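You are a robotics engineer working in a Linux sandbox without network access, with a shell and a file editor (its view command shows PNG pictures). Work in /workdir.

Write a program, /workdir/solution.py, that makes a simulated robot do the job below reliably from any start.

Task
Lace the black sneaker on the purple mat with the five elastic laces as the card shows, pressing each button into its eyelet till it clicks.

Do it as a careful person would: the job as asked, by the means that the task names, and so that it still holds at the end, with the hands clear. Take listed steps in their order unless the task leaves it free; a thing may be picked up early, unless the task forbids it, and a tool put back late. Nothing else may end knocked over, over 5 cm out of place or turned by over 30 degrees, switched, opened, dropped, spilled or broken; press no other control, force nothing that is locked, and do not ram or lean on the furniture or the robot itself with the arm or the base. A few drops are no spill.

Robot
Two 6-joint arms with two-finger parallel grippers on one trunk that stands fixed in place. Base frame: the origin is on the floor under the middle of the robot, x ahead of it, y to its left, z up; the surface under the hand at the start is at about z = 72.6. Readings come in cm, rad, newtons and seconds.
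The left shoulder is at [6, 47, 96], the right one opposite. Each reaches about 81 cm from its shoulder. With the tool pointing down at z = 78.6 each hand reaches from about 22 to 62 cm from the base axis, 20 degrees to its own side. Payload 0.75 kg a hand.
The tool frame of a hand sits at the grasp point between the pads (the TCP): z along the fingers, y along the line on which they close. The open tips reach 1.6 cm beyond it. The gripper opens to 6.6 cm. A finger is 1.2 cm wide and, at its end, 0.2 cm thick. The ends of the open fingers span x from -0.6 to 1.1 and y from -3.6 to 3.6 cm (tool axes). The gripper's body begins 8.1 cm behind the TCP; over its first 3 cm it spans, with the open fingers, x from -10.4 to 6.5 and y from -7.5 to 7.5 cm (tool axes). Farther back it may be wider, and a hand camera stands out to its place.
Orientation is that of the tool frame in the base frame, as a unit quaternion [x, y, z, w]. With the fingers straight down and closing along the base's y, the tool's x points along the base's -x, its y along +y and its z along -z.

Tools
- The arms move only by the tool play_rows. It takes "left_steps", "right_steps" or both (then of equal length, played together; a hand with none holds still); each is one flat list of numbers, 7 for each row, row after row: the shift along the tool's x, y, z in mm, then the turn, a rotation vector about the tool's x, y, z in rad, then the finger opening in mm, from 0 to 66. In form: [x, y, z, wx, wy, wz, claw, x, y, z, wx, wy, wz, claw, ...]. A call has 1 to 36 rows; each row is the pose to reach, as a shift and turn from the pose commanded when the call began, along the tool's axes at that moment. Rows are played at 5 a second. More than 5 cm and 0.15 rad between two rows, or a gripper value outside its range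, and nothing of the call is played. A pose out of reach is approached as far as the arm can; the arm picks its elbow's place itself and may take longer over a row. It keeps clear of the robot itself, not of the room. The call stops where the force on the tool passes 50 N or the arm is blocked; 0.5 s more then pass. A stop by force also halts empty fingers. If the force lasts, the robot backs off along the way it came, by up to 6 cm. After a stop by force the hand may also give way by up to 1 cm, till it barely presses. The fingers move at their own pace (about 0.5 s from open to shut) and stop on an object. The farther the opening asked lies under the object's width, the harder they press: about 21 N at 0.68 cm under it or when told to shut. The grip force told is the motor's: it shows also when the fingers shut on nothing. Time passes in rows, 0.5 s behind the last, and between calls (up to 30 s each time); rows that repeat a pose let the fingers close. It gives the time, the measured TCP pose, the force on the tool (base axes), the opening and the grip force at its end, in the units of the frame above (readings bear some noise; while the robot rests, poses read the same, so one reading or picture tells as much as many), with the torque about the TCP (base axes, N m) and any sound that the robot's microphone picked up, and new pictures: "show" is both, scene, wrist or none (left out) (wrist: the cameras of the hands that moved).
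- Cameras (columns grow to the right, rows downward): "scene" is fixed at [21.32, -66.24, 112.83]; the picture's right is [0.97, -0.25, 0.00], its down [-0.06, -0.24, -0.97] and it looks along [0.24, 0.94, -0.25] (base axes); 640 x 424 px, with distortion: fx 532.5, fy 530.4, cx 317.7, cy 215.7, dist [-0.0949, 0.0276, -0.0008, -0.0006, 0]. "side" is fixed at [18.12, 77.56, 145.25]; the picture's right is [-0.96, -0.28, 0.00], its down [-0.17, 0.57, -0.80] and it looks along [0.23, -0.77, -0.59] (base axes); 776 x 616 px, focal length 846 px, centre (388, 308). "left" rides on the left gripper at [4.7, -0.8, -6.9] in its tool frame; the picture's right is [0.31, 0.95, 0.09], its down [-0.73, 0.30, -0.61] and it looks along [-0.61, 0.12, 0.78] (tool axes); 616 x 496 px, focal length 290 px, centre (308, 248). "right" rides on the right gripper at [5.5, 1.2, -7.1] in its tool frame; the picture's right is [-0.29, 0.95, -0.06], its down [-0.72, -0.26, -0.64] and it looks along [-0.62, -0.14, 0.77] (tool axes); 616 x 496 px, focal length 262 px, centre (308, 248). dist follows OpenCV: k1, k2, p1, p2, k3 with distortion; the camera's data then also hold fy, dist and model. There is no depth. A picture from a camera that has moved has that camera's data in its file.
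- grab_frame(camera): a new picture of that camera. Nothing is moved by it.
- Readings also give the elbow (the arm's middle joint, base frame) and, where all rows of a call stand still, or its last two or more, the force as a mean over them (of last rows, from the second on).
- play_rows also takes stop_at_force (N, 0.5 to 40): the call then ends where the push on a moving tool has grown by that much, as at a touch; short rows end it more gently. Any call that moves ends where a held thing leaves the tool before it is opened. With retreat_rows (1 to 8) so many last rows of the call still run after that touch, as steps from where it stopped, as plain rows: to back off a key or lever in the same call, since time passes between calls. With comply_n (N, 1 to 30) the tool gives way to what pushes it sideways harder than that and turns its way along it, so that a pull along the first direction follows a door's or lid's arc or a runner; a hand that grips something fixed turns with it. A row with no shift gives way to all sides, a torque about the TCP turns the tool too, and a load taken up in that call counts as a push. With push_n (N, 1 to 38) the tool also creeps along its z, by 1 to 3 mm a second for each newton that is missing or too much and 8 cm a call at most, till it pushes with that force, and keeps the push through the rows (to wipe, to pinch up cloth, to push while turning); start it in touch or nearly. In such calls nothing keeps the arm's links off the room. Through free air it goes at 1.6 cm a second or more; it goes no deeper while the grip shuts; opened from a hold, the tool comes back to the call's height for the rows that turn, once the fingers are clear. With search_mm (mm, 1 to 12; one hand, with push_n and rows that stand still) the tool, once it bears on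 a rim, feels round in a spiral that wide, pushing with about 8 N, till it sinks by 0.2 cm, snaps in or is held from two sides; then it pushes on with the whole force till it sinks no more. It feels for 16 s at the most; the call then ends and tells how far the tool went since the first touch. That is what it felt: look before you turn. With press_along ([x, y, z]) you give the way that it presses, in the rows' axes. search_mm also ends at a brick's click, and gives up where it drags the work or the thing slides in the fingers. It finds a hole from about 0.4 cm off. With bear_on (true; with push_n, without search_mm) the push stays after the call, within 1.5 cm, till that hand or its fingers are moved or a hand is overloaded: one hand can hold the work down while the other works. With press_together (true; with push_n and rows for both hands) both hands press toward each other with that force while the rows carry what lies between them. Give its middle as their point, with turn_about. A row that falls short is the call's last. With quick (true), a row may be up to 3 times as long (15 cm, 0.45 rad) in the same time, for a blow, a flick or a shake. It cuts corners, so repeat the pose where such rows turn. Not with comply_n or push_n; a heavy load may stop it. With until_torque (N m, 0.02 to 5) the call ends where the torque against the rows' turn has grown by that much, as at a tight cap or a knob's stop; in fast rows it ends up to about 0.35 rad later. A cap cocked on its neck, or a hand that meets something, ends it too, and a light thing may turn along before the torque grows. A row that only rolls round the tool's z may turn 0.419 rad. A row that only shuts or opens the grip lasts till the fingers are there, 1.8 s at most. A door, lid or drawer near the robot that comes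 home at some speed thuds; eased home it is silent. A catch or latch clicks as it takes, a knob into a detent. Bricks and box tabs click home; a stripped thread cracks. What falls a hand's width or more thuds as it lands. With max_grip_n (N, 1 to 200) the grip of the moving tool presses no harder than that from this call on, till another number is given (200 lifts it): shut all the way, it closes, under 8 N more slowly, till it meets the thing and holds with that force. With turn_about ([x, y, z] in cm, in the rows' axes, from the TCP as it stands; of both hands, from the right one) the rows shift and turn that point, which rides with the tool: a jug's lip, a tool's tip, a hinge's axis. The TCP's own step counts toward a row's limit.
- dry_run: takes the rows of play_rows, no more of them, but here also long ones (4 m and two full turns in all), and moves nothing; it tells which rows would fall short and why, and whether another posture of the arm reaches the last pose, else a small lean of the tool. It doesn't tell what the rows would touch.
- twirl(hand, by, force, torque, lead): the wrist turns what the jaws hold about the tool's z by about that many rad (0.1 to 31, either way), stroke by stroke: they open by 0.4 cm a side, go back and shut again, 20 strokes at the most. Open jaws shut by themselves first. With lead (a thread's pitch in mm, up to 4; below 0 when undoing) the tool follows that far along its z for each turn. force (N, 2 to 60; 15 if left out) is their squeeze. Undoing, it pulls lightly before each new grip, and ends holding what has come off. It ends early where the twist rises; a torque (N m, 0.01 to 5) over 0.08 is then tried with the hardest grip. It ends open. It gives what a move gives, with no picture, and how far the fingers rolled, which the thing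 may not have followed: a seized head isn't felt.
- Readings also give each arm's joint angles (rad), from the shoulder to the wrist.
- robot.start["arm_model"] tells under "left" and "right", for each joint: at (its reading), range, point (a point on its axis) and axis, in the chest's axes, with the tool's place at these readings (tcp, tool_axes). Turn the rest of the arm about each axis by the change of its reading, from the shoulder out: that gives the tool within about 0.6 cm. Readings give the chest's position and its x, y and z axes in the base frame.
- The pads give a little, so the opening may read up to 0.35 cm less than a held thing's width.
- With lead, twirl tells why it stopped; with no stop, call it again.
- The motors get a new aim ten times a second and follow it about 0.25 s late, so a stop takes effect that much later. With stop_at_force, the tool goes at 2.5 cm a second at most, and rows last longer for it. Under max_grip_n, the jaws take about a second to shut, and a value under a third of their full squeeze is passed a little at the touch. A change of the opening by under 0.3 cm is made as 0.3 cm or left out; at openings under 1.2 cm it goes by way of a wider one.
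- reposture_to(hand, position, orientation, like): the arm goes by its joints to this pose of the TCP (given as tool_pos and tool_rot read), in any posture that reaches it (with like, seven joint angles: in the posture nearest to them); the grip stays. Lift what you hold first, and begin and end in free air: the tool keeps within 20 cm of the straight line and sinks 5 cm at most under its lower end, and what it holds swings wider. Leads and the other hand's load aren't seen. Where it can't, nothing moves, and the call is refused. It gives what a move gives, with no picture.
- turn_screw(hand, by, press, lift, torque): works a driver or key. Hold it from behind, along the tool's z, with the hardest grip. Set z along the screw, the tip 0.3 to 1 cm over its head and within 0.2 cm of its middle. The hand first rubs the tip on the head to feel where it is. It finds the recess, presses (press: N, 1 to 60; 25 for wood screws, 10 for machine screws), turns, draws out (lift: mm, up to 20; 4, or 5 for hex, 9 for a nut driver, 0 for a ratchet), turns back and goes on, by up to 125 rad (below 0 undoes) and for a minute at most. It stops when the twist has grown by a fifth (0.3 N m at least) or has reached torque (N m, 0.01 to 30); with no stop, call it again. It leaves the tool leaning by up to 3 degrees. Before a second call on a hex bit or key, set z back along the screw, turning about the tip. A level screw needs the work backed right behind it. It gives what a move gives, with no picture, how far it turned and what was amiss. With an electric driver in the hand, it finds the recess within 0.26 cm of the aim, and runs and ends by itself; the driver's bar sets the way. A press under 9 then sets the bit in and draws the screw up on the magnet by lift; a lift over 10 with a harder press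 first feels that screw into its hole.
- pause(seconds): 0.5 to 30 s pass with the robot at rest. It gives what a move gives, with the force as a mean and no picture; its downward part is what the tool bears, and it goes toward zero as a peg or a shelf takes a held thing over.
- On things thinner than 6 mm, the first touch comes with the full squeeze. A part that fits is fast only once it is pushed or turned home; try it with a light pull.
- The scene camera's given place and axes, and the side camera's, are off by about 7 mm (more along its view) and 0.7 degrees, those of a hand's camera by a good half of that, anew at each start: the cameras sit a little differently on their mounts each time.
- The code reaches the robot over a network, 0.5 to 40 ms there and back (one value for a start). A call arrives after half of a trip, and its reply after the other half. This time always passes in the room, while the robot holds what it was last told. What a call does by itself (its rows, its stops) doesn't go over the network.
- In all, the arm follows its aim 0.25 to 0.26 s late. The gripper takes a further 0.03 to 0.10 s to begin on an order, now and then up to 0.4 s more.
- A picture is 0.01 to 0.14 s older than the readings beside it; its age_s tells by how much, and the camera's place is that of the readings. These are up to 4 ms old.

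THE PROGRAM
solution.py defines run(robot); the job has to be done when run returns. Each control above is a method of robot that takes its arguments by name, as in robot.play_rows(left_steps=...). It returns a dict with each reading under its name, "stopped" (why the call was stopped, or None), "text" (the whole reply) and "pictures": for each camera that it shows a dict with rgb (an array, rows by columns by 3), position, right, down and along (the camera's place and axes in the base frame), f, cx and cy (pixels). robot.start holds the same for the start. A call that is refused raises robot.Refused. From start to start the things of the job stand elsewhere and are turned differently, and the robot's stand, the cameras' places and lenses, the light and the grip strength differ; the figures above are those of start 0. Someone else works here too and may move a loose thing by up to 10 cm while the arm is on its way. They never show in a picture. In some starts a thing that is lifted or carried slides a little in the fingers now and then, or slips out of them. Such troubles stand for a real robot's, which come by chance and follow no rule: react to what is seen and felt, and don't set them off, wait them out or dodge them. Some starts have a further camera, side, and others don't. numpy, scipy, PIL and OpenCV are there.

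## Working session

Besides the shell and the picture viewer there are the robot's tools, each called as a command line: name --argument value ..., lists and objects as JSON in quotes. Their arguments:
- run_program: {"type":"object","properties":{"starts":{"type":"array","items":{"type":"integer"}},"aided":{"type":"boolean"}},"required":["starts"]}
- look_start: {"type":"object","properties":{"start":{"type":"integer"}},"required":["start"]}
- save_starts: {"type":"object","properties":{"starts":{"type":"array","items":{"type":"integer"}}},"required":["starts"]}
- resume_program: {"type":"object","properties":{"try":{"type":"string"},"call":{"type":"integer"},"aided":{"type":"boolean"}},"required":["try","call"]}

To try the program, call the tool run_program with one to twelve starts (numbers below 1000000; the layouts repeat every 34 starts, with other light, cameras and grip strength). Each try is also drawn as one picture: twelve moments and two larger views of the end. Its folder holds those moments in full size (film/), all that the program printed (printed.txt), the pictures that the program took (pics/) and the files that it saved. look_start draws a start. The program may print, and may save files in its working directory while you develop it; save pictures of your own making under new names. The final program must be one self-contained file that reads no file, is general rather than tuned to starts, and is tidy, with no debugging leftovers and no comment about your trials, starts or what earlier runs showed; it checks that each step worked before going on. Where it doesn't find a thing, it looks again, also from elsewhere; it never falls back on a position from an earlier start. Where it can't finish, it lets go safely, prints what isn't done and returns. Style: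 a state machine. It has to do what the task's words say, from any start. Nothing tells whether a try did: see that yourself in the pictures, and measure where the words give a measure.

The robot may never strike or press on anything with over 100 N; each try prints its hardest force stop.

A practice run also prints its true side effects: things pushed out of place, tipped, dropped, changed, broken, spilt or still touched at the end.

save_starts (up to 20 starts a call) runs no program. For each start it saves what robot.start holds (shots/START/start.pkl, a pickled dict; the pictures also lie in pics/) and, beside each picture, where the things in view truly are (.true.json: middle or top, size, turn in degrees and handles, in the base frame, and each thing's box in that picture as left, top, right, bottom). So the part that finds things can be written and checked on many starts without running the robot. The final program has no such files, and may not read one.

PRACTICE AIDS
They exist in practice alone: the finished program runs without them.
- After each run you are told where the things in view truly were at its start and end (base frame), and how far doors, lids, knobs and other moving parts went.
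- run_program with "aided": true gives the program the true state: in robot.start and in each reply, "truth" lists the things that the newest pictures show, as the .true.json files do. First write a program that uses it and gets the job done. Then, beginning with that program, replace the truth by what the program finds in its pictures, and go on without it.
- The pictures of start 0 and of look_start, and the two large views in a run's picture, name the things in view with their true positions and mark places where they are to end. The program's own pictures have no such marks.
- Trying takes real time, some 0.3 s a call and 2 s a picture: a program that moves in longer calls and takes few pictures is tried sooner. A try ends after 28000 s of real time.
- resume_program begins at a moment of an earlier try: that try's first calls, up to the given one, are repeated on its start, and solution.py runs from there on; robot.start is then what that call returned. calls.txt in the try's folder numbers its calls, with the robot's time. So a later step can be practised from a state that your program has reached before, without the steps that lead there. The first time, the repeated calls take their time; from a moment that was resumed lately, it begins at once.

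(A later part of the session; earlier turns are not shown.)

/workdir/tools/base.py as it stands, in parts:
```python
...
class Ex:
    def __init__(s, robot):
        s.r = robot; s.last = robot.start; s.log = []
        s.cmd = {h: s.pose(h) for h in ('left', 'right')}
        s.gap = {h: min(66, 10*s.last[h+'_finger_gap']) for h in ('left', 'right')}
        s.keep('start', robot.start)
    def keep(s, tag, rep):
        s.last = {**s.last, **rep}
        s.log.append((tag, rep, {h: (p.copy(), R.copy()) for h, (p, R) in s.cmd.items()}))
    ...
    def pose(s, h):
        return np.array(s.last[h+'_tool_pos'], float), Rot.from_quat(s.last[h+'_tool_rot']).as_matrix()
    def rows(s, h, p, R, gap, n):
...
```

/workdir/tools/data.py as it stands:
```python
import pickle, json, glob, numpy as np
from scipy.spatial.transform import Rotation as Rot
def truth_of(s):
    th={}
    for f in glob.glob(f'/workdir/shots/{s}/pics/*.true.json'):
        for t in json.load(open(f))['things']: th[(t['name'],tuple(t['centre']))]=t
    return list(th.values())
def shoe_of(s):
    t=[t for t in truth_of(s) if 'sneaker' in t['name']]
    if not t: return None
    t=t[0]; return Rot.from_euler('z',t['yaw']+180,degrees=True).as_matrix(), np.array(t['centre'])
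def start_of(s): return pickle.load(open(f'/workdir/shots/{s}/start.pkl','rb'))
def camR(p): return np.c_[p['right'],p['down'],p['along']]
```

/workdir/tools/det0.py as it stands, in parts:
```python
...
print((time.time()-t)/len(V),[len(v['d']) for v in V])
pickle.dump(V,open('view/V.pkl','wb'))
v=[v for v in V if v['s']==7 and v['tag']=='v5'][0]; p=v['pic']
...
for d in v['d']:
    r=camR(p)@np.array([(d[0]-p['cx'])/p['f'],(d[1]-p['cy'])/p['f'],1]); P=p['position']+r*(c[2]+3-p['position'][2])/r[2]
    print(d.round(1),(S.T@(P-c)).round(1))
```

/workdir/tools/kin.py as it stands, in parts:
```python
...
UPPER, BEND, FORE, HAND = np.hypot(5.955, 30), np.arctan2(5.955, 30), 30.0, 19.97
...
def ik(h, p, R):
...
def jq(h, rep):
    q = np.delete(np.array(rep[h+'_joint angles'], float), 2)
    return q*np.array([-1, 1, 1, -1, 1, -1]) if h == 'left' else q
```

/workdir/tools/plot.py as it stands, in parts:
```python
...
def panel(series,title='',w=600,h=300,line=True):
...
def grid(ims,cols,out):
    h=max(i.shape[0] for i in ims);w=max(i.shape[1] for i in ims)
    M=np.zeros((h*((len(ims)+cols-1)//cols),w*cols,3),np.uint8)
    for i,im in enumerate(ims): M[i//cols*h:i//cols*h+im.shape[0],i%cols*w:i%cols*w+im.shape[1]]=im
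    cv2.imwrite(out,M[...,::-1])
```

```bash
cd /workdir; cat > tools/ba.py <<'E'
import sys,time; sys.path.insert(0,'tools')
from data import *; import cv2
from scipy.optimize import least_squares
from scipy.sparse import lil_matrix
np.set_printoptions(precision=3,suppress=True,linewidth=170)
V=pickle.load(open('view/V.pkl','rb'))
E=np.array([[x,y,z] for y in (2.9,-1.2) for x,z in zip((-5.1,-3.4,-1.7,0.1,1.9),(1.6,2.5,3.3,4.0,4.6))])
def dark(v):
    g=v['pic']['rgb'].astype(float); out=[]
    ref=np.percentile(g.max(2),80)
    for d in v['d']:
        a=np.linspace(0,6.28,16,endpoint=False); r=3*d[2]+2
        u=np.clip(d[0]+r*np.cos(a),0,615).astype(int); w=np.clip(d[1]+r*np.sin(a),0,495).astype(int)
        out.append((g[w,u].max(1)<0.4*ref).mean()>0.4 and d[5]>=5)
    return v['d'][np.array(out,bool)]
def proj(v,X,x=None):
    x=v['x'] if x is None else x
    R=Rot.from_rotvec(x[3:]).as_matrix()@v['R0']; P=(X-v['p0']-x[:3])@R; p=v['pic']
    return P[:,:2]/P[:,2:]*p['f']+[p['cx'],p['cy']],P[:,2]
for v in V:
    S,c=shoe_of(v['s']); v['R0']=S.T@camR(v['pic']); v['p0']=S.T@(v['pic']['position']-c); v['x']=np.zeros(6); v['dd']=dark(v)
def match(v,E,tol):
    D=v['dd']; uv,z=proj(v,E,np.zeros(6)); best=None
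    if len(D)<5: return None
    k=v['pic']['f']/z
    for i in range(10):
        for d in D:
            sh=d[:2]-uv[i]
            if np.linalg.norm(sh)>2.5*k[i]: continue
            U=uv+sh; x=np.zeros(6)
            for it in range(3):
                dist=np.linalg.norm(U[:,None]-D[None,:,:2],axis=2); j=dist.argmin(1); ok=dist.min(1)<k*(0.7 if it<2 else tol)
                if ok.sum()<4: break
                if it==2:
                    sc=ok.sum()-0.3*((dist.min(1)/k/tol)[ok]**2).sum()-0.1*np.linalg.norm(sh)/k[i]
                    if best is None or sc>best[0]: best=(sc,np.nonzero(ok)[0],j[ok],x)
                    break
                f=lambda x:np.r_[(proj(v,E[ok],x)[0]-D[j[ok],:2]).ravel(),x[:3]/0.7,x[3:]/0.04]
                for _ in range(2):
                    r=f(x);J=np.array([(f(x+1e-5*e)-r)/1e-5 for e in np.eye(6)]).T; x=x-np.linalg.lstsq(J,r,rcond=None)[0]
                U=proj(v,E,x)[0]
    return best
for rnd,(tol,need) in enumerate(((0.6,10),(0.25,7),(0.12,6))):
    use=[]
    for v in V:
        m=match(v,E,tol)
        if m and len(m[1])>=need and len(set(m[2]))==len(m[2]): v['i'],v['j'],v['x']=m[1:]; use.append(v)
    def res(a):
        X=a[:30].reshape(10,3); r=[]
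        for n,v in enumerate(use):
            x=a[30+6*n:36+6*n]; r+=[(proj(v,X[v['i']],x)[0]-v['dd'][v['j'],:2]).ravel()/0.2,x[:3]/0.6,x[3:]/0.03]
        return np.concatenate(r)
    a=np.r_[E.ravel(),np.concatenate([v['x'] for v in use])]
    sp=lil_matrix((len(res(a)),len(a)));o=0
    for n,v in enumerate(use):
        m=2*len(v['i'])+6; sp[o:o+m,:30]=1; sp[o:o+m,30+6*n:36+6*n]=1;o+=m
    for it in range(8):
        from scipy.optimize._numdiff import approx_derivative
        r=res(a);J=approx_derivative(res,a,method='2-point',sparsity=sp,abs_step=1e-6).toarray(); w=1/np.sqrt(1+(r/2)**2)
        a=a-np.linalg.solve((J.T*w**2)@J,(J.T*w**2)@r)
    E=a[:30].reshape(10,3)
    for n,v in enumerate(use): v['x']=a[30+6*n:36+6*n]
    e=np.concatenate([np.linalg.norm(proj(v,E[v['i']])[0]-v['dd'][v['j'],:2],axis=1) for v in use])
    print(rnd,len(use),'median px',np.median(e),'90%',np.percentile(e,90)); 
print(E); print('row widths',np.linalg.norm(E[:5]-E[5:],axis=1),'pitch',np.linalg.norm(np.diff(E[:5],axis=0),axis=1),np.linalg.norm(np.diff(E[5:],axis=0),axis=1))
pickle.dump((E,use),open('view/BA.pkl','wb'))
for s in (7,11,4,18):
    for h in ('left','right'):
        X=np.array([v['x'] for v in use if v['s']==s and v['h']==h]); print(s,h,len(X),X[:,:3].mean(0),X[:,:3].std(0),np.degrees(X[:,3:].mean(0)),np.degrees(X[:,3:].std(0)))
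# axes from disc ellipses
def ell(v,c,n,r):
    n=n/np.linalg.norm(n); a=np.cross(n,[1,0,0.]);a/=np.linalg.norm(a);b=np.cross(n,a)
    U=proj(v,np.array([c+r*a,c-r*a,c+r*b,c-r*b]))[0]; M=np.c_[U[0]-U[1],U[2]-U[3]]/2; return M@M.T
def sq(C):
    w,u=np.linalg.eigh(C); return (u*np.sqrt(w))@u.T
N=[]
for i in range(10):
    obs=[(v,v['dd'][v['j'][list(v['i']).index(i)]]) for v in use if i in v['i'] and v['tag']!='start']
    def f(a):
        r=[]
        for v,d in obs:
            u=np.array([[np.cos(d[4]),-np.sin(d[4])],[np.sin(d[4]),np.cos(d[4])]]); S=(u*d[2:4])@u.T
            r.append((sq(ell(v,E[i],np.array([a[0],a[1],1]),a[2]))+a[3]*np.eye(2)-S).ravel())
        return np.concatenate(r)
    o=least_squares(f,[-0.4,0.6 if i<5 else -0.6,0.26,0],loss='soft_l1',f_scale=0.15); n=np.r_[o.x[:2],1]; n/=np.linalg.norm(n); N.append(n)
    print(i,len(obs),n,'tilt',np.degrees(np.arccos(n[2])).round(1),'r',o.x[2:],np.median(abs(o.fun)).round(3))
pickle.dump((E,np.array(N),use),open('view/BA.pkl','wb'))
E
time python3 tools/ba.py
```

```text
0 20 median px 0.04478529587158886 90% 0.09010923068616634
1 84 median px 0.04512104899031751 90% 0.10461257684538028
2 98 median px 0.04615405869569814 90% 0.1009998654520897
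[[-5.447  2.115  1.998]
 [-3.605  2.312  2.538]
 [-1.673  2.427  3.146]
 [ 0.16   2.479  3.701]
 [ 2.157  2.587  4.135]
 [-5.411 -1.896  1.979]
 [-3.475 -2.086  2.544]
 [-1.692 -2.2    3.077]
 [ 0.133 -2.25   3.585]
 [ 2.127 -2.314  4.024]]
row widths [4.011 4.4   4.628 4.73  4.902] pitch [1.929 2.028 1.916 2.046] [2.025 1.865 1.895 2.043]
7 left 9 [-0.354  0.101  0.675] [0.146 0.154 0.217] [-1.892 -0.785  1.245] [0.154 0.147 0.158]
7 right 12 [0.667 0.129 0.01 ] [0.215 0.245 0.162] [ 1.012  1.894 -2.507] [0.291 0.442 0.236]
11 left 10 [-0.295  0.294  0.267] [0.226 0.235 0.17 ] [ 0.396 -0.15  -0.155] [0.207 0.281 0.223]
11 right 11 [ 0.446 -0.234 -0.129] [0.157 0.098 0.071] [-0.721 -0.265  2.348] [0.309 0.361 0.203]
4 left 11 [-0.974 -0.519  0.047] [0.258 0.056 0.223] [ 0.597 -2.968 -2.345] [0.964 0.476 0.338]
4 right 9 [ 0.021 -0.11  -1.056] [0.356 0.486 0.228] [-1.731 -0.259  2.612] [0.48  0.307 0.341]
18 left 3 [ 0.552  0.333 -0.156] [0.119 0.045 0.069] [-0.834  0.633  0.874] [0.052 0.06  0.05 ]
18 right 8 [-0.292  0.488 -0.129] [0.282 0.256 0.076] [ 0.629  0.956 -1.683] [0.385 1.25  1.214]
0 44 [-0.18   0.136  0.974] tilt 13.0 r [ 0.279 -0.337] 0.101
1 58 [-0.176  0.192  0.965] tilt 15.1 r [ 0.278 -0.35 ] 0.069
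2 59 [-0.153  0.296  0.943] tilt 19.4 r [ 0.274 -0.255] 0.055
3 57 [-0.128  0.445  0.886] tilt 27.6 r [ 0.29  -0.453] 0.056
4 56 [-0.11   0.553  0.826] tilt 34.3 r [ 0.296 -0.718] 0.069
5 39 [-0.157 -0.175  0.972] tilt 13.6 r [ 0.271 -0.024] 0.123
6 62 [-0.147 -0.258  0.955] tilt 17.3 r [ 0.272 -0.267] 0.078
7 55 [-0.118 -0.376  0.919] tilt 23.2 r [ 0.284 -0.679] 0.061
8 51 [-0.086 -0.553  0.828] tilt 34.1 r [ 0.287 -0.569] 0.06
9 46 [-0.104 -0.645  0.757] tilt 40.8 r [ 0.293 -0.76 ] 0.053
real	0m9.711s
user	0m11.104s
sys	0m0.323s
```

```bash
cd /workdir; python3 - <<'E'
import pickle, numpy as np, cv2, sys
sys.path.insert(0,'tools')
from plot import grid
ims=[]
for s,h in ((7,'left'),(11,'right')):
    L=[r for t,r,c in pickle.load(open(f'runs/006_start{s}/log.pkl','rb')) if t=='cal' and h in r['pictures']]
    for k in (0,3):
        g=L[k]['pictures'][h]['rgb']; g=(255*(g/255.)**0.55).astype(np.uint8)
        ims.append(cv2.resize(g[110:300,150:470],None,fx=2.6,fy=2.6,interpolation=cv2.INTER_CUBIC))
grid(ims,2,'view/a.png')
E
```

```text
(no output)
```

View /workdir/view/a.png

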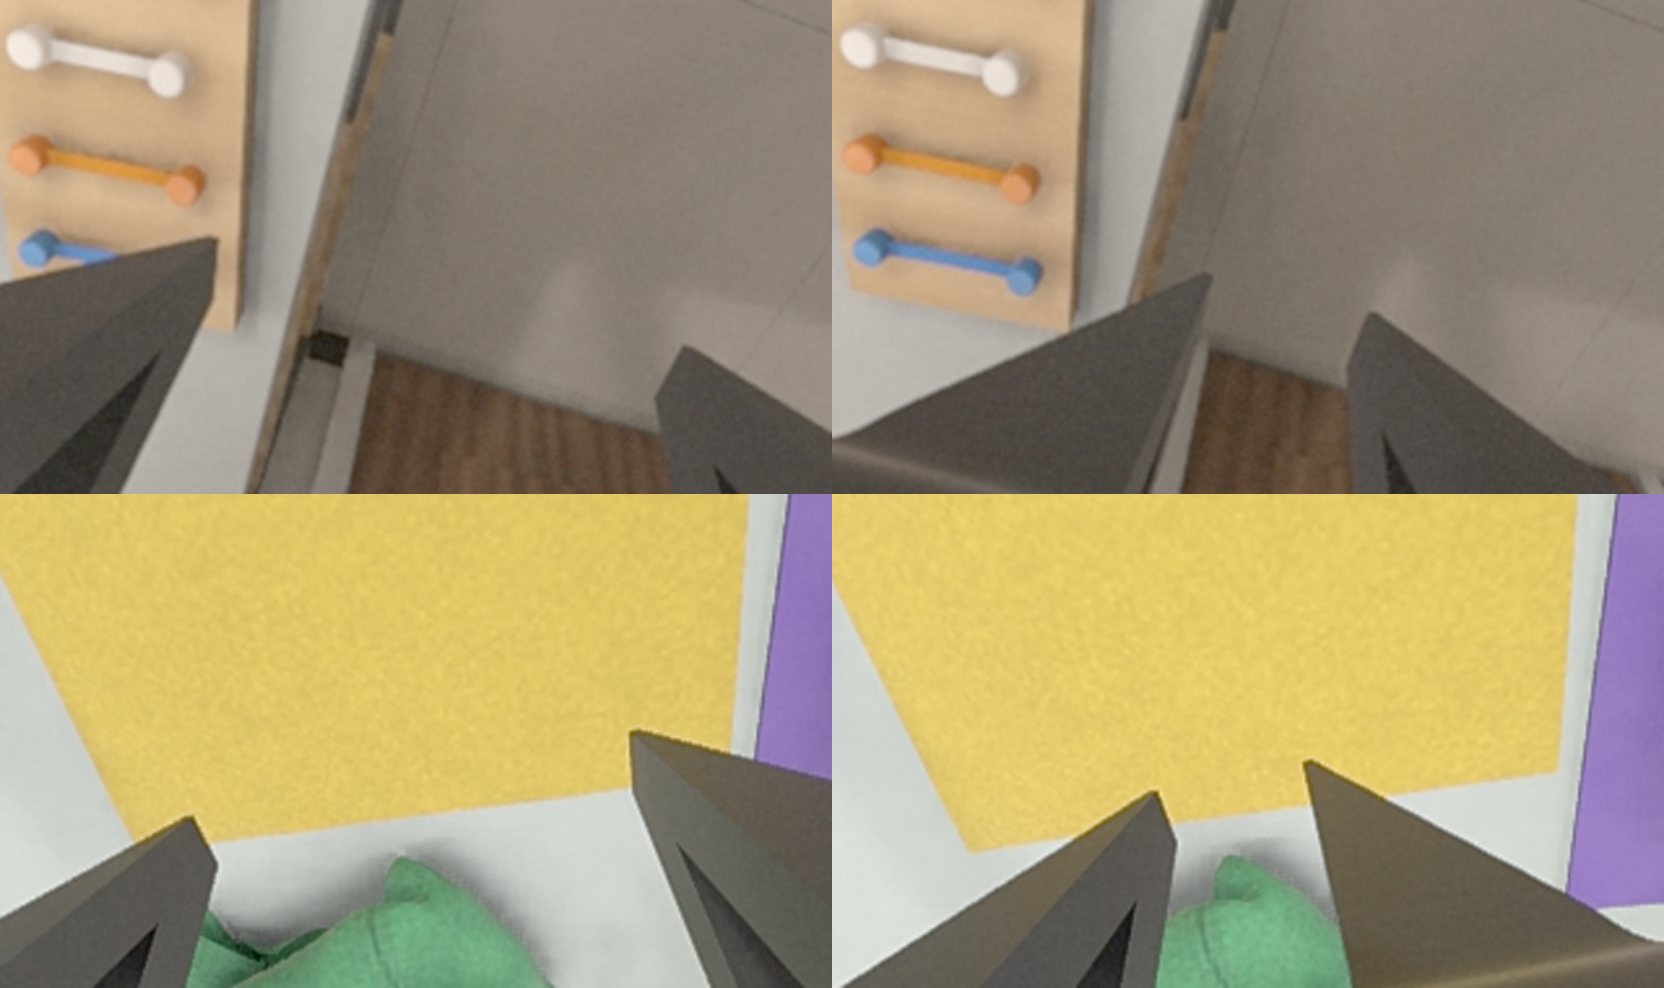

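```bash
cd /workdir; cat > tools/fing.py <<'E'
import sys,time; sys.path.insert(0,'tools')
from data import *; import cv2
from plot import grid
from scipy.ndimage import map_coordinates
from scipy.optimize._numdiff import approx_derivative
np.set_printoptions(precision=3,suppress=True,linewidth=170)
G=[]
def view(rep,h):
    p=rep['pictures'][h]; Rt=Rot.from_quat(rep[h+'_tool_rot']).as_matrix()
    g=cv2.GaussianBlur(np.sqrt(p['rgb'].max(2).astype(np.float32)),(0,0),0.7)
    return dict(R=Rt.T@camR(p),p=Rt.T@(p['position']-rep[h+'_tool_pos']),f=p['f'],gap=rep[h+'_finger_gap'],g=g,lin=cv2.GaussianBlur(p['rgb'].max(2).astype(np.float32),(0,0),0.7),rgb=p['rgb'])
for s in range(34):
    st=start_of(s)
    for h in ('left','right'):
        vs=[view(st,h)]
        if s in (7,11,4,18): vs+=[view(r,h) for t,r,c in pickle.load(open(f'runs/006_start{s}/log.pkl','rb')) if t=='cal' and h in r['pictures']][:5]
        G.append(dict(s=s,h=h,vs=vs,x=np.zeros(6)))
m=np.array([-0.35,0.5,0.12,1.6,0.12,0.12,0.4,0.0])  # xa xb t ztip slope_a slope_b slope_y pad
def corners(m,gap,side):
    P=[]
    for back in (0,2.5):
        for x in (m[0]-m[4]*back,m[1]+m[5]*back):
            for y in (0,m[2]+m[6]*back): P.append([x,side*(gap/2+m[7]+y),m[3]-back])
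    return np.array(P)
def proj(v,x,X):
    P=(X-v['p']-x[:3])@(Rot.from_rotvec(x[3:]).as_matrix()@v['R']); return P[:,:2]/P[:,2:]*v['f']+[308,248]
def samples(v,x,m):
    out=[]
    for side in (-1,1):
        U=proj(v,x,corners(m,v['gap'],side)); H=cv2.convexHull(U.astype(np.float32),returnPoints=False).ravel(); c=U.mean(0)
        for a,b in zip(H,np.roll(H,-1)):
            if a>=4 and b>=4: continue
            d=U[b]-U[a]; L=np.linalg.norm(d); n=np.array([d[1],-d[0]])/L
            if n@(U[a]-c)<0:n=-n
            for t in (np.linspace(0,1,max(3,int(L/3))+2)[1:-1] if L>7 else [0.5]): out.append((side,a,b,t,*(U[a]+t*d),*n))
    return np.array(out)
def edge(g,U,N,d=1.0):
    f=lambda P:map_coordinates(g,[P[...,1],P[...,0]],order=1,mode='nearest')
    return f(U+N*d)-f(U-N*d)
def coarse(g):
    x=np.zeros(6)
    for span,d in ((0.9,3.0),(0.3,1.5)):
        best=None
        ray=-g['vs'][0]['p']+[0,0,1.6]; ray/=np.linalg.norm(ray); e1=np.cross(ray,[0,1,0]);e1/=np.linalg.norm(e1);e2=np.cross(ray,e1)
        o=np.linspace(-span,span,19); A,B=np.meshgrid(o,o)
        for dep in np.linspace(-span,span,7):
            y=x.copy(); y[:3]+=dep*ray; sc=0
            for v in g['vs'][:2]:
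                S=samples(v,y,m); T=np.array([[0,0,1.0]]); J=np.array([proj(v,y+np.r_[0.1*e,0,0,0],T)[0]-proj(v,y,T)[0] for e in (e1,e2)])*10
                sh=np.stack([A,B],-1)@J
                sc=sc+np.clip(edge(v['g'],S[:,4:6]+sh[:,:,None],S[:,6:8],d),-1,2).mean(-1)
            k=np.unravel_index(sc.argmax(),sc.shape)
            if best is None or sc[k]>best[0]: best=(sc[k],y+np.r_[A[k]*e1+B[k]*e2,0,0,0])
        x=best[1]
    return x
def measure(v,x,m,rng):
    S=samples(v,x,m); o=np.arange(-rng,rng+.01,0.25)
    P=S[:,None,4:6]+o[:,None]*S[:,None,6:8]; e=edge(v['lin'],P,S[:,None,6:8],0.75); k=e.argmax(1); ok=(e.max(1)>10)&(k>0)&(k<len(o)-1)
    S[:,4:6]=P[np.arange(len(S)),k]; return S[ok]
def resid(v,x,m,S):
    r=[]
    for side in (-1,1):
        U=proj(v,x,corners(m,v['gap'],side)); s=S[S[:,0]==side]; a=U[s[:,1].astype(int)];b=U[s[:,2].astype(int)]
        r.append((((a+s[:,3:4]*(b-a))-s[:,4:6])*s[:,6:8]).sum(1))
    return np.concatenate(r)
for rnd in range(3):
  for g in G: g['x']=coarse(g)
  for it,rng in enumerate((6,5,4,3,2,2)):
    H=np.zeros((8,8));b=np.zeros(8);keep=[];err=[]
    for g in G:
        SS=[measure(v,g['x'],m,rng) for v in g['vs']]
        f=lambda a:np.concatenate([resid(v,a[8:],a[:8],S)/0.5 for v,S in zip(g['vs'],SS)]+[a[8:11]/0.3,a[11:]/0.006])
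        a=np.r_[m,g['x']]; r=f(a);J=approx_derivative(f,a,method='2-point',abs_step=1e-5); w=1/(1+(r/(rng*0.7))**2); w[-6:]=1
        A=(J.T*w)@J; c=(J.T*w)@r; K=np.linalg.inv(A[8:,8:]); H+=A[:8,:8]-A[:8,8:]@K@A[8:,:8]; b+=c[:8]-A[:8,8:]@K@c[8:]; keep.append((K,A[8:,:8],c[8:])); err.append(np.median(abs(r[:-6]))*0.5); g['n']=len(r)-6
    dm=-np.linalg.solve(H+np.eye(8)*10,b); m=m+dm
    for g,(K,A,c) in zip(G,keep): g['x']=g['x']-K@(c+A@dm)
  print(m,np.median(err),np.max(err))
X=np.array([g['x'] for g in G]); print(X.mean(0),X.std(0),abs(X).max(0)); print([(g['s'],g['h'],round(e,2),g['n']) for g,e in zip(G,err) if e>0.3])
pickle.dump({(g['s'],g['h']):g['x'] for g in G},open('view/camx.pkl','wb'))
ims=[]
for g in G[14:16]+G[22:24]:
    v=g['vs'][-1 if g['h']=='left' else 0]; im=cv2.resize((255*(v['rgb']/255.)**0.55).astype(np.uint8)[110:300,150:470],None,fx=2.5,fy=2.5)
    for s in samples(v,g['x'],m): cv2.circle(im,(int((s[4]-149.5)*2.5),int((s[5]-109.5)*2.5)),1,(255,0,0),-1)
    ims.append(im)
grid(ims,2,'view/a.png')
E
time python3 tools/fing.py
```

```text
[-0.171  0.849  0.118  1.592  0.166  0.24   0.326  0.054] 0.24999999999999362 0.5000000000000274
[-0.211  0.815  0.118  1.697  0.166  0.241  0.325  0.063] 0.24999999999999134 0.5000000000000072
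[-0.206  0.821  0.118  1.688  0.167  0.242  0.321  0.066] 0.2499999999999909 0.5000000000000143
[-0.    -0.034  0.    -0.001 -0.     0.001] [0.354 0.359 0.471 0.018 0.007 0.008] [0.861 0.874 1.524 0.032 0.018 0.028]
[(4, 'left', np.float64(0.5), 291), (4, 'right', np.float64(0.5), 552), (7, 'left', np.float64(0.5), 361), (7, 'right', np.float64(0.5), 464), (11, 'left', np.float64(0.5), 275), (18, 'right', np.float64(0.5), 553)]
real	0m14.164s
user	0m13.613s
sys	0m0.614s
```

View /workdir/view/a.png

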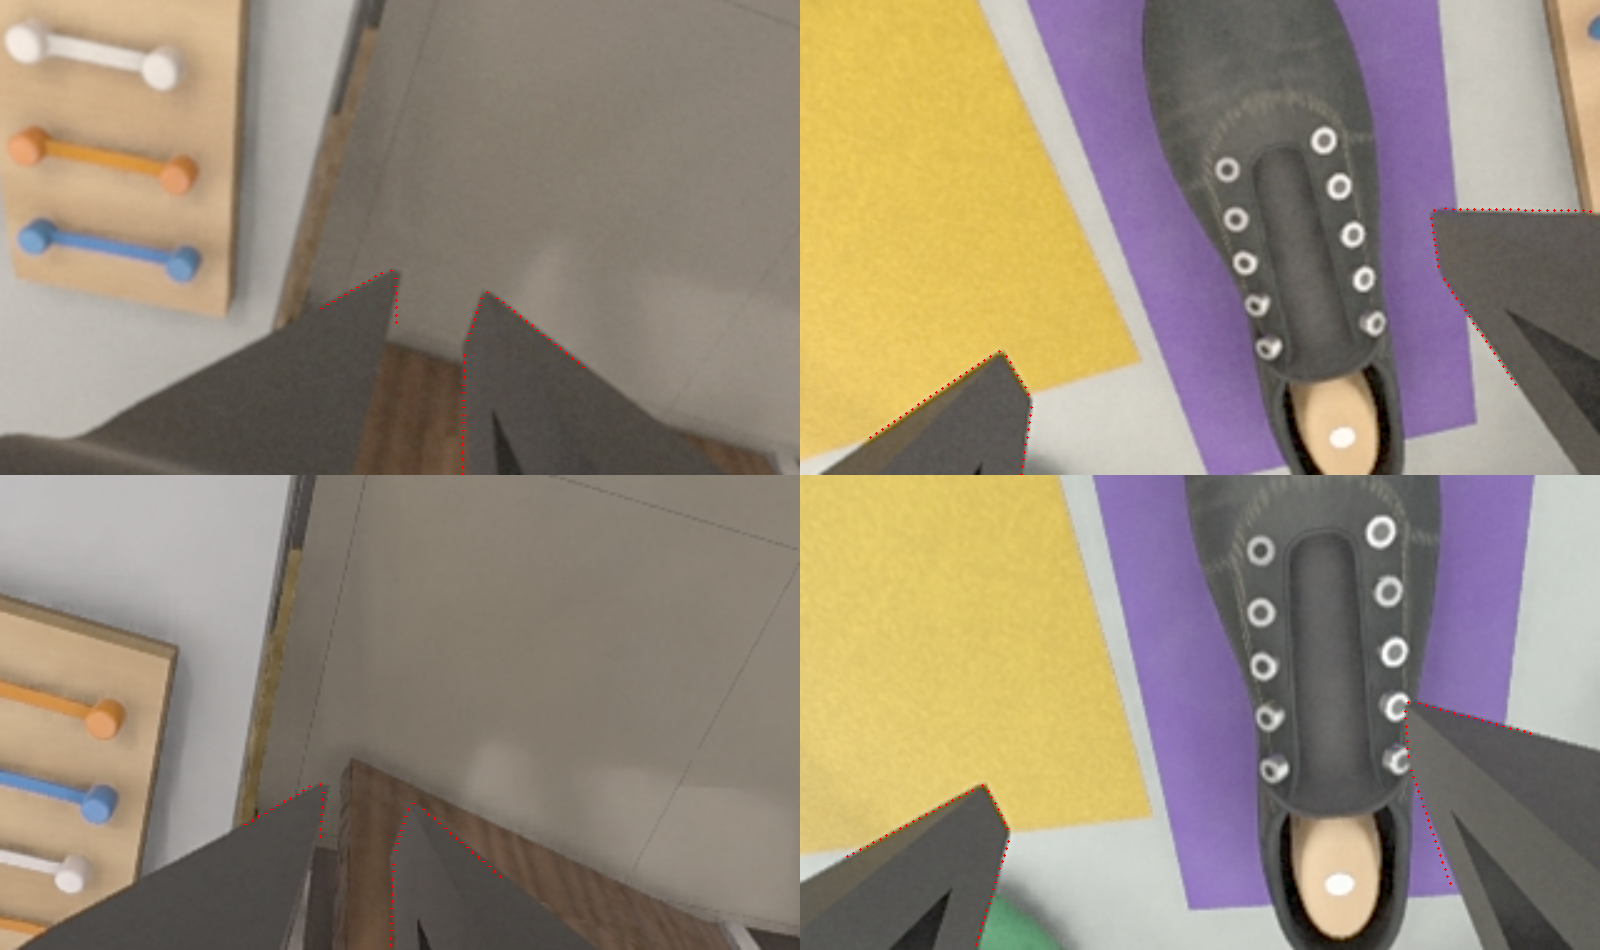

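```bash
cd /workdir; python3 - <<'E'
s=open('tools/fing.py').read()
s=s.replace("m=np.array([-0.35,0.5,0.12,1.6,0.12,0.12,0.4,0.0])","m=np.array([-0.2,0.8,0.12,1.65,0.17,0.24,0.32,0.05,0.0]*2);NM=18")
s=s.replace("    P=[]\n    for back","    P=[]; m=m[:9] if side<0 else m[9:]\n    for back")
s=s.replace("for y in (0,m[2]+m[6]*back)","for y in (m[8]*back,m[2]+m[6]*back)")
s=s.replace("H=np.zeros((8,8));b=np.zeros(8)","H=np.zeros((NM,NM));b=np.zeros(NM)").replace("np.eye(8)","np.eye(NM)")
s=s.replace("a[8:],a[:8]","a[NM:],a[:NM]").replace("a[8:11]/0.3,a[11:]/0.006","a[NM:NM+3]/0.3,a[NM+3:]/0.003")
for a,b in (("A[8:,8:]","A[NM:,NM:]"),("A[:8,:8]","A[:NM,:NM]"),("A[:8,8:]","A[:NM,NM:]"),("A[8:,:8]","A[NM:,:NM]"),("c[:8]","c[:NM]"),("c[8:]","c[NM:]")): s=s.replace(a,b)
s=s.replace("o=np.arange(-rng,rng+.01,0.25)","o=np.arange(-rng,rng+.01,0.1)").replace("print(m,np.median","print(m.reshape(2,-1),np.median")
s=s.replace("X=np.array([g['x'] for g in G]);","X=np.array([g['x'] for g in G]); print(X[::2].mean(0),X[1::2].mean(0),X[::2].std(0),X[1::2].std(0),sep='\\n');")
open('tools/fing.py','w').write(s)
E
time python3 tools/fing.py
```

```text
[[-0.1    0.889  0.166  1.52   0.357  0.197  0.441 -0.015  0.094]
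 [-0.1    0.902  0.151  1.511  0.365  0.201  0.437  0.017  0.102]] 0.10000000000000682 0.399999999999999
[[-0.08   0.908  0.166  1.467  0.357  0.197  0.441 -0.036  0.094]
 [-0.081  0.921  0.152  1.461  0.365  0.201  0.437  0.039  0.101]] 0.10000000000000685 0.3999999999999888
[[-0.082  0.906  0.167  1.48   0.357  0.198  0.44  -0.033  0.094]
 [-0.084  0.918  0.153  1.474  0.363  0.201  0.437  0.036  0.101]] 0.10000000000000869 0.40000000000000574
[ 0.007  0.058 -0.07   0.     0.    -0.001]
[-0.007 -0.058  0.07   0.    -0.     0.001]
[0.371 0.305 0.439 0.003 0.002 0.006]
[0.373 0.283 0.486 0.003 0.002 0.006]
[ 0. -0. -0.  0. -0. -0.] [0.372 0.299 0.468 0.003 0.002 0.006] [0.936 0.836 1.467 0.01  0.007 0.03 ]
[(7, 'right', np.float64(0.4), 604), (18, 'right', np.float64(0.4), 727), (25, 'left', np.float64(0.4), 111)]
real	0m18.223s
user	0m17.924s
sys	0m0.409s
```

```bash
cd /workdir; cat > tools/lag.py <<'E'
import sys; sys.path.insert(0,'tools')
import pickle, numpy as np
from kin import *; from plot import *
np.set_printoptions(precision=4,suppress=True,linewidth=170)
D=[]
for n,s in enumerate((7,11,4,18)):
    L=pickle.load(open(f'runs/006_start{s}/log.pkl','rb'))
    for h in ('left','right'):
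        for k in range(1,len(L)):
            (p0,R0),(p1,R1)=L[k-1][2][h],L[k][2][h]
            if np.linalg.norm(p1-p0)<1 or h+'_joint angles' not in L[k][1]: continue
            w=Rot.from_matrix(R0.T@R1).as_rotvec()
            c=ik(h,p1,R1); b=ik(h,p0+0.7*(p1-p0),R0@Rot.from_rotvec(0.7*w).as_matrix()); q=jq(h,L[k][1])
            if c is None or b is None or abs(c-q).max()>0.1: continue
            D.append(np.r_[n*2+(h=='right'),q,c-q,c-b])
D=np.array(D); q=D[:,1:7];lag=D[:,7:13];dq=D[:,13:19]
u=np.sin(q[:,1]+BEND);f=np.sin(q[:,1]+q[:,2]); 
load=[u*0,u+0.6*f,f,q[:,4],q[:,4],q[:,4]]
ims=[]
for j in range(6):
    ser=[]
    for n in range(8):
        k=(D[:,0]==n)&(abs(dq[:,j])>0.015); ser.append(((load[j] if j else dq[:,0])[k],lag[k,j]))
    ims.append(panel(ser,f'j{j}',w=520,h=300,line=False))
    for sg in (-1,1):
        k=sg*dq[:,j]>0.02; print(j,sg,k.sum(),np.median(lag[k,j]).round(4),lag[k,j].std().round(4))
grid(ims,3,'view/a.png')
E
python3 tools/lag.py
```

```text
0 -1 23 -0.0027 0.0037
0 1 22 0.0025 0.0031
1 -1 29 -0.0207 0.0086
1 1 36 0.0088 0.0052
2 -1 43 -0.0069 0.0054
2 1 29 0.0088 0.0042
3 -1 29 -0.0144 0.0105
3 1 30 -0.0029 0.0117
4 -1 43 -0.0098 0.0052
4 1 38 0.0022 0.005
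5 -1 49 0.002 0.0115
5 1 39 0.0108 0.0111
```

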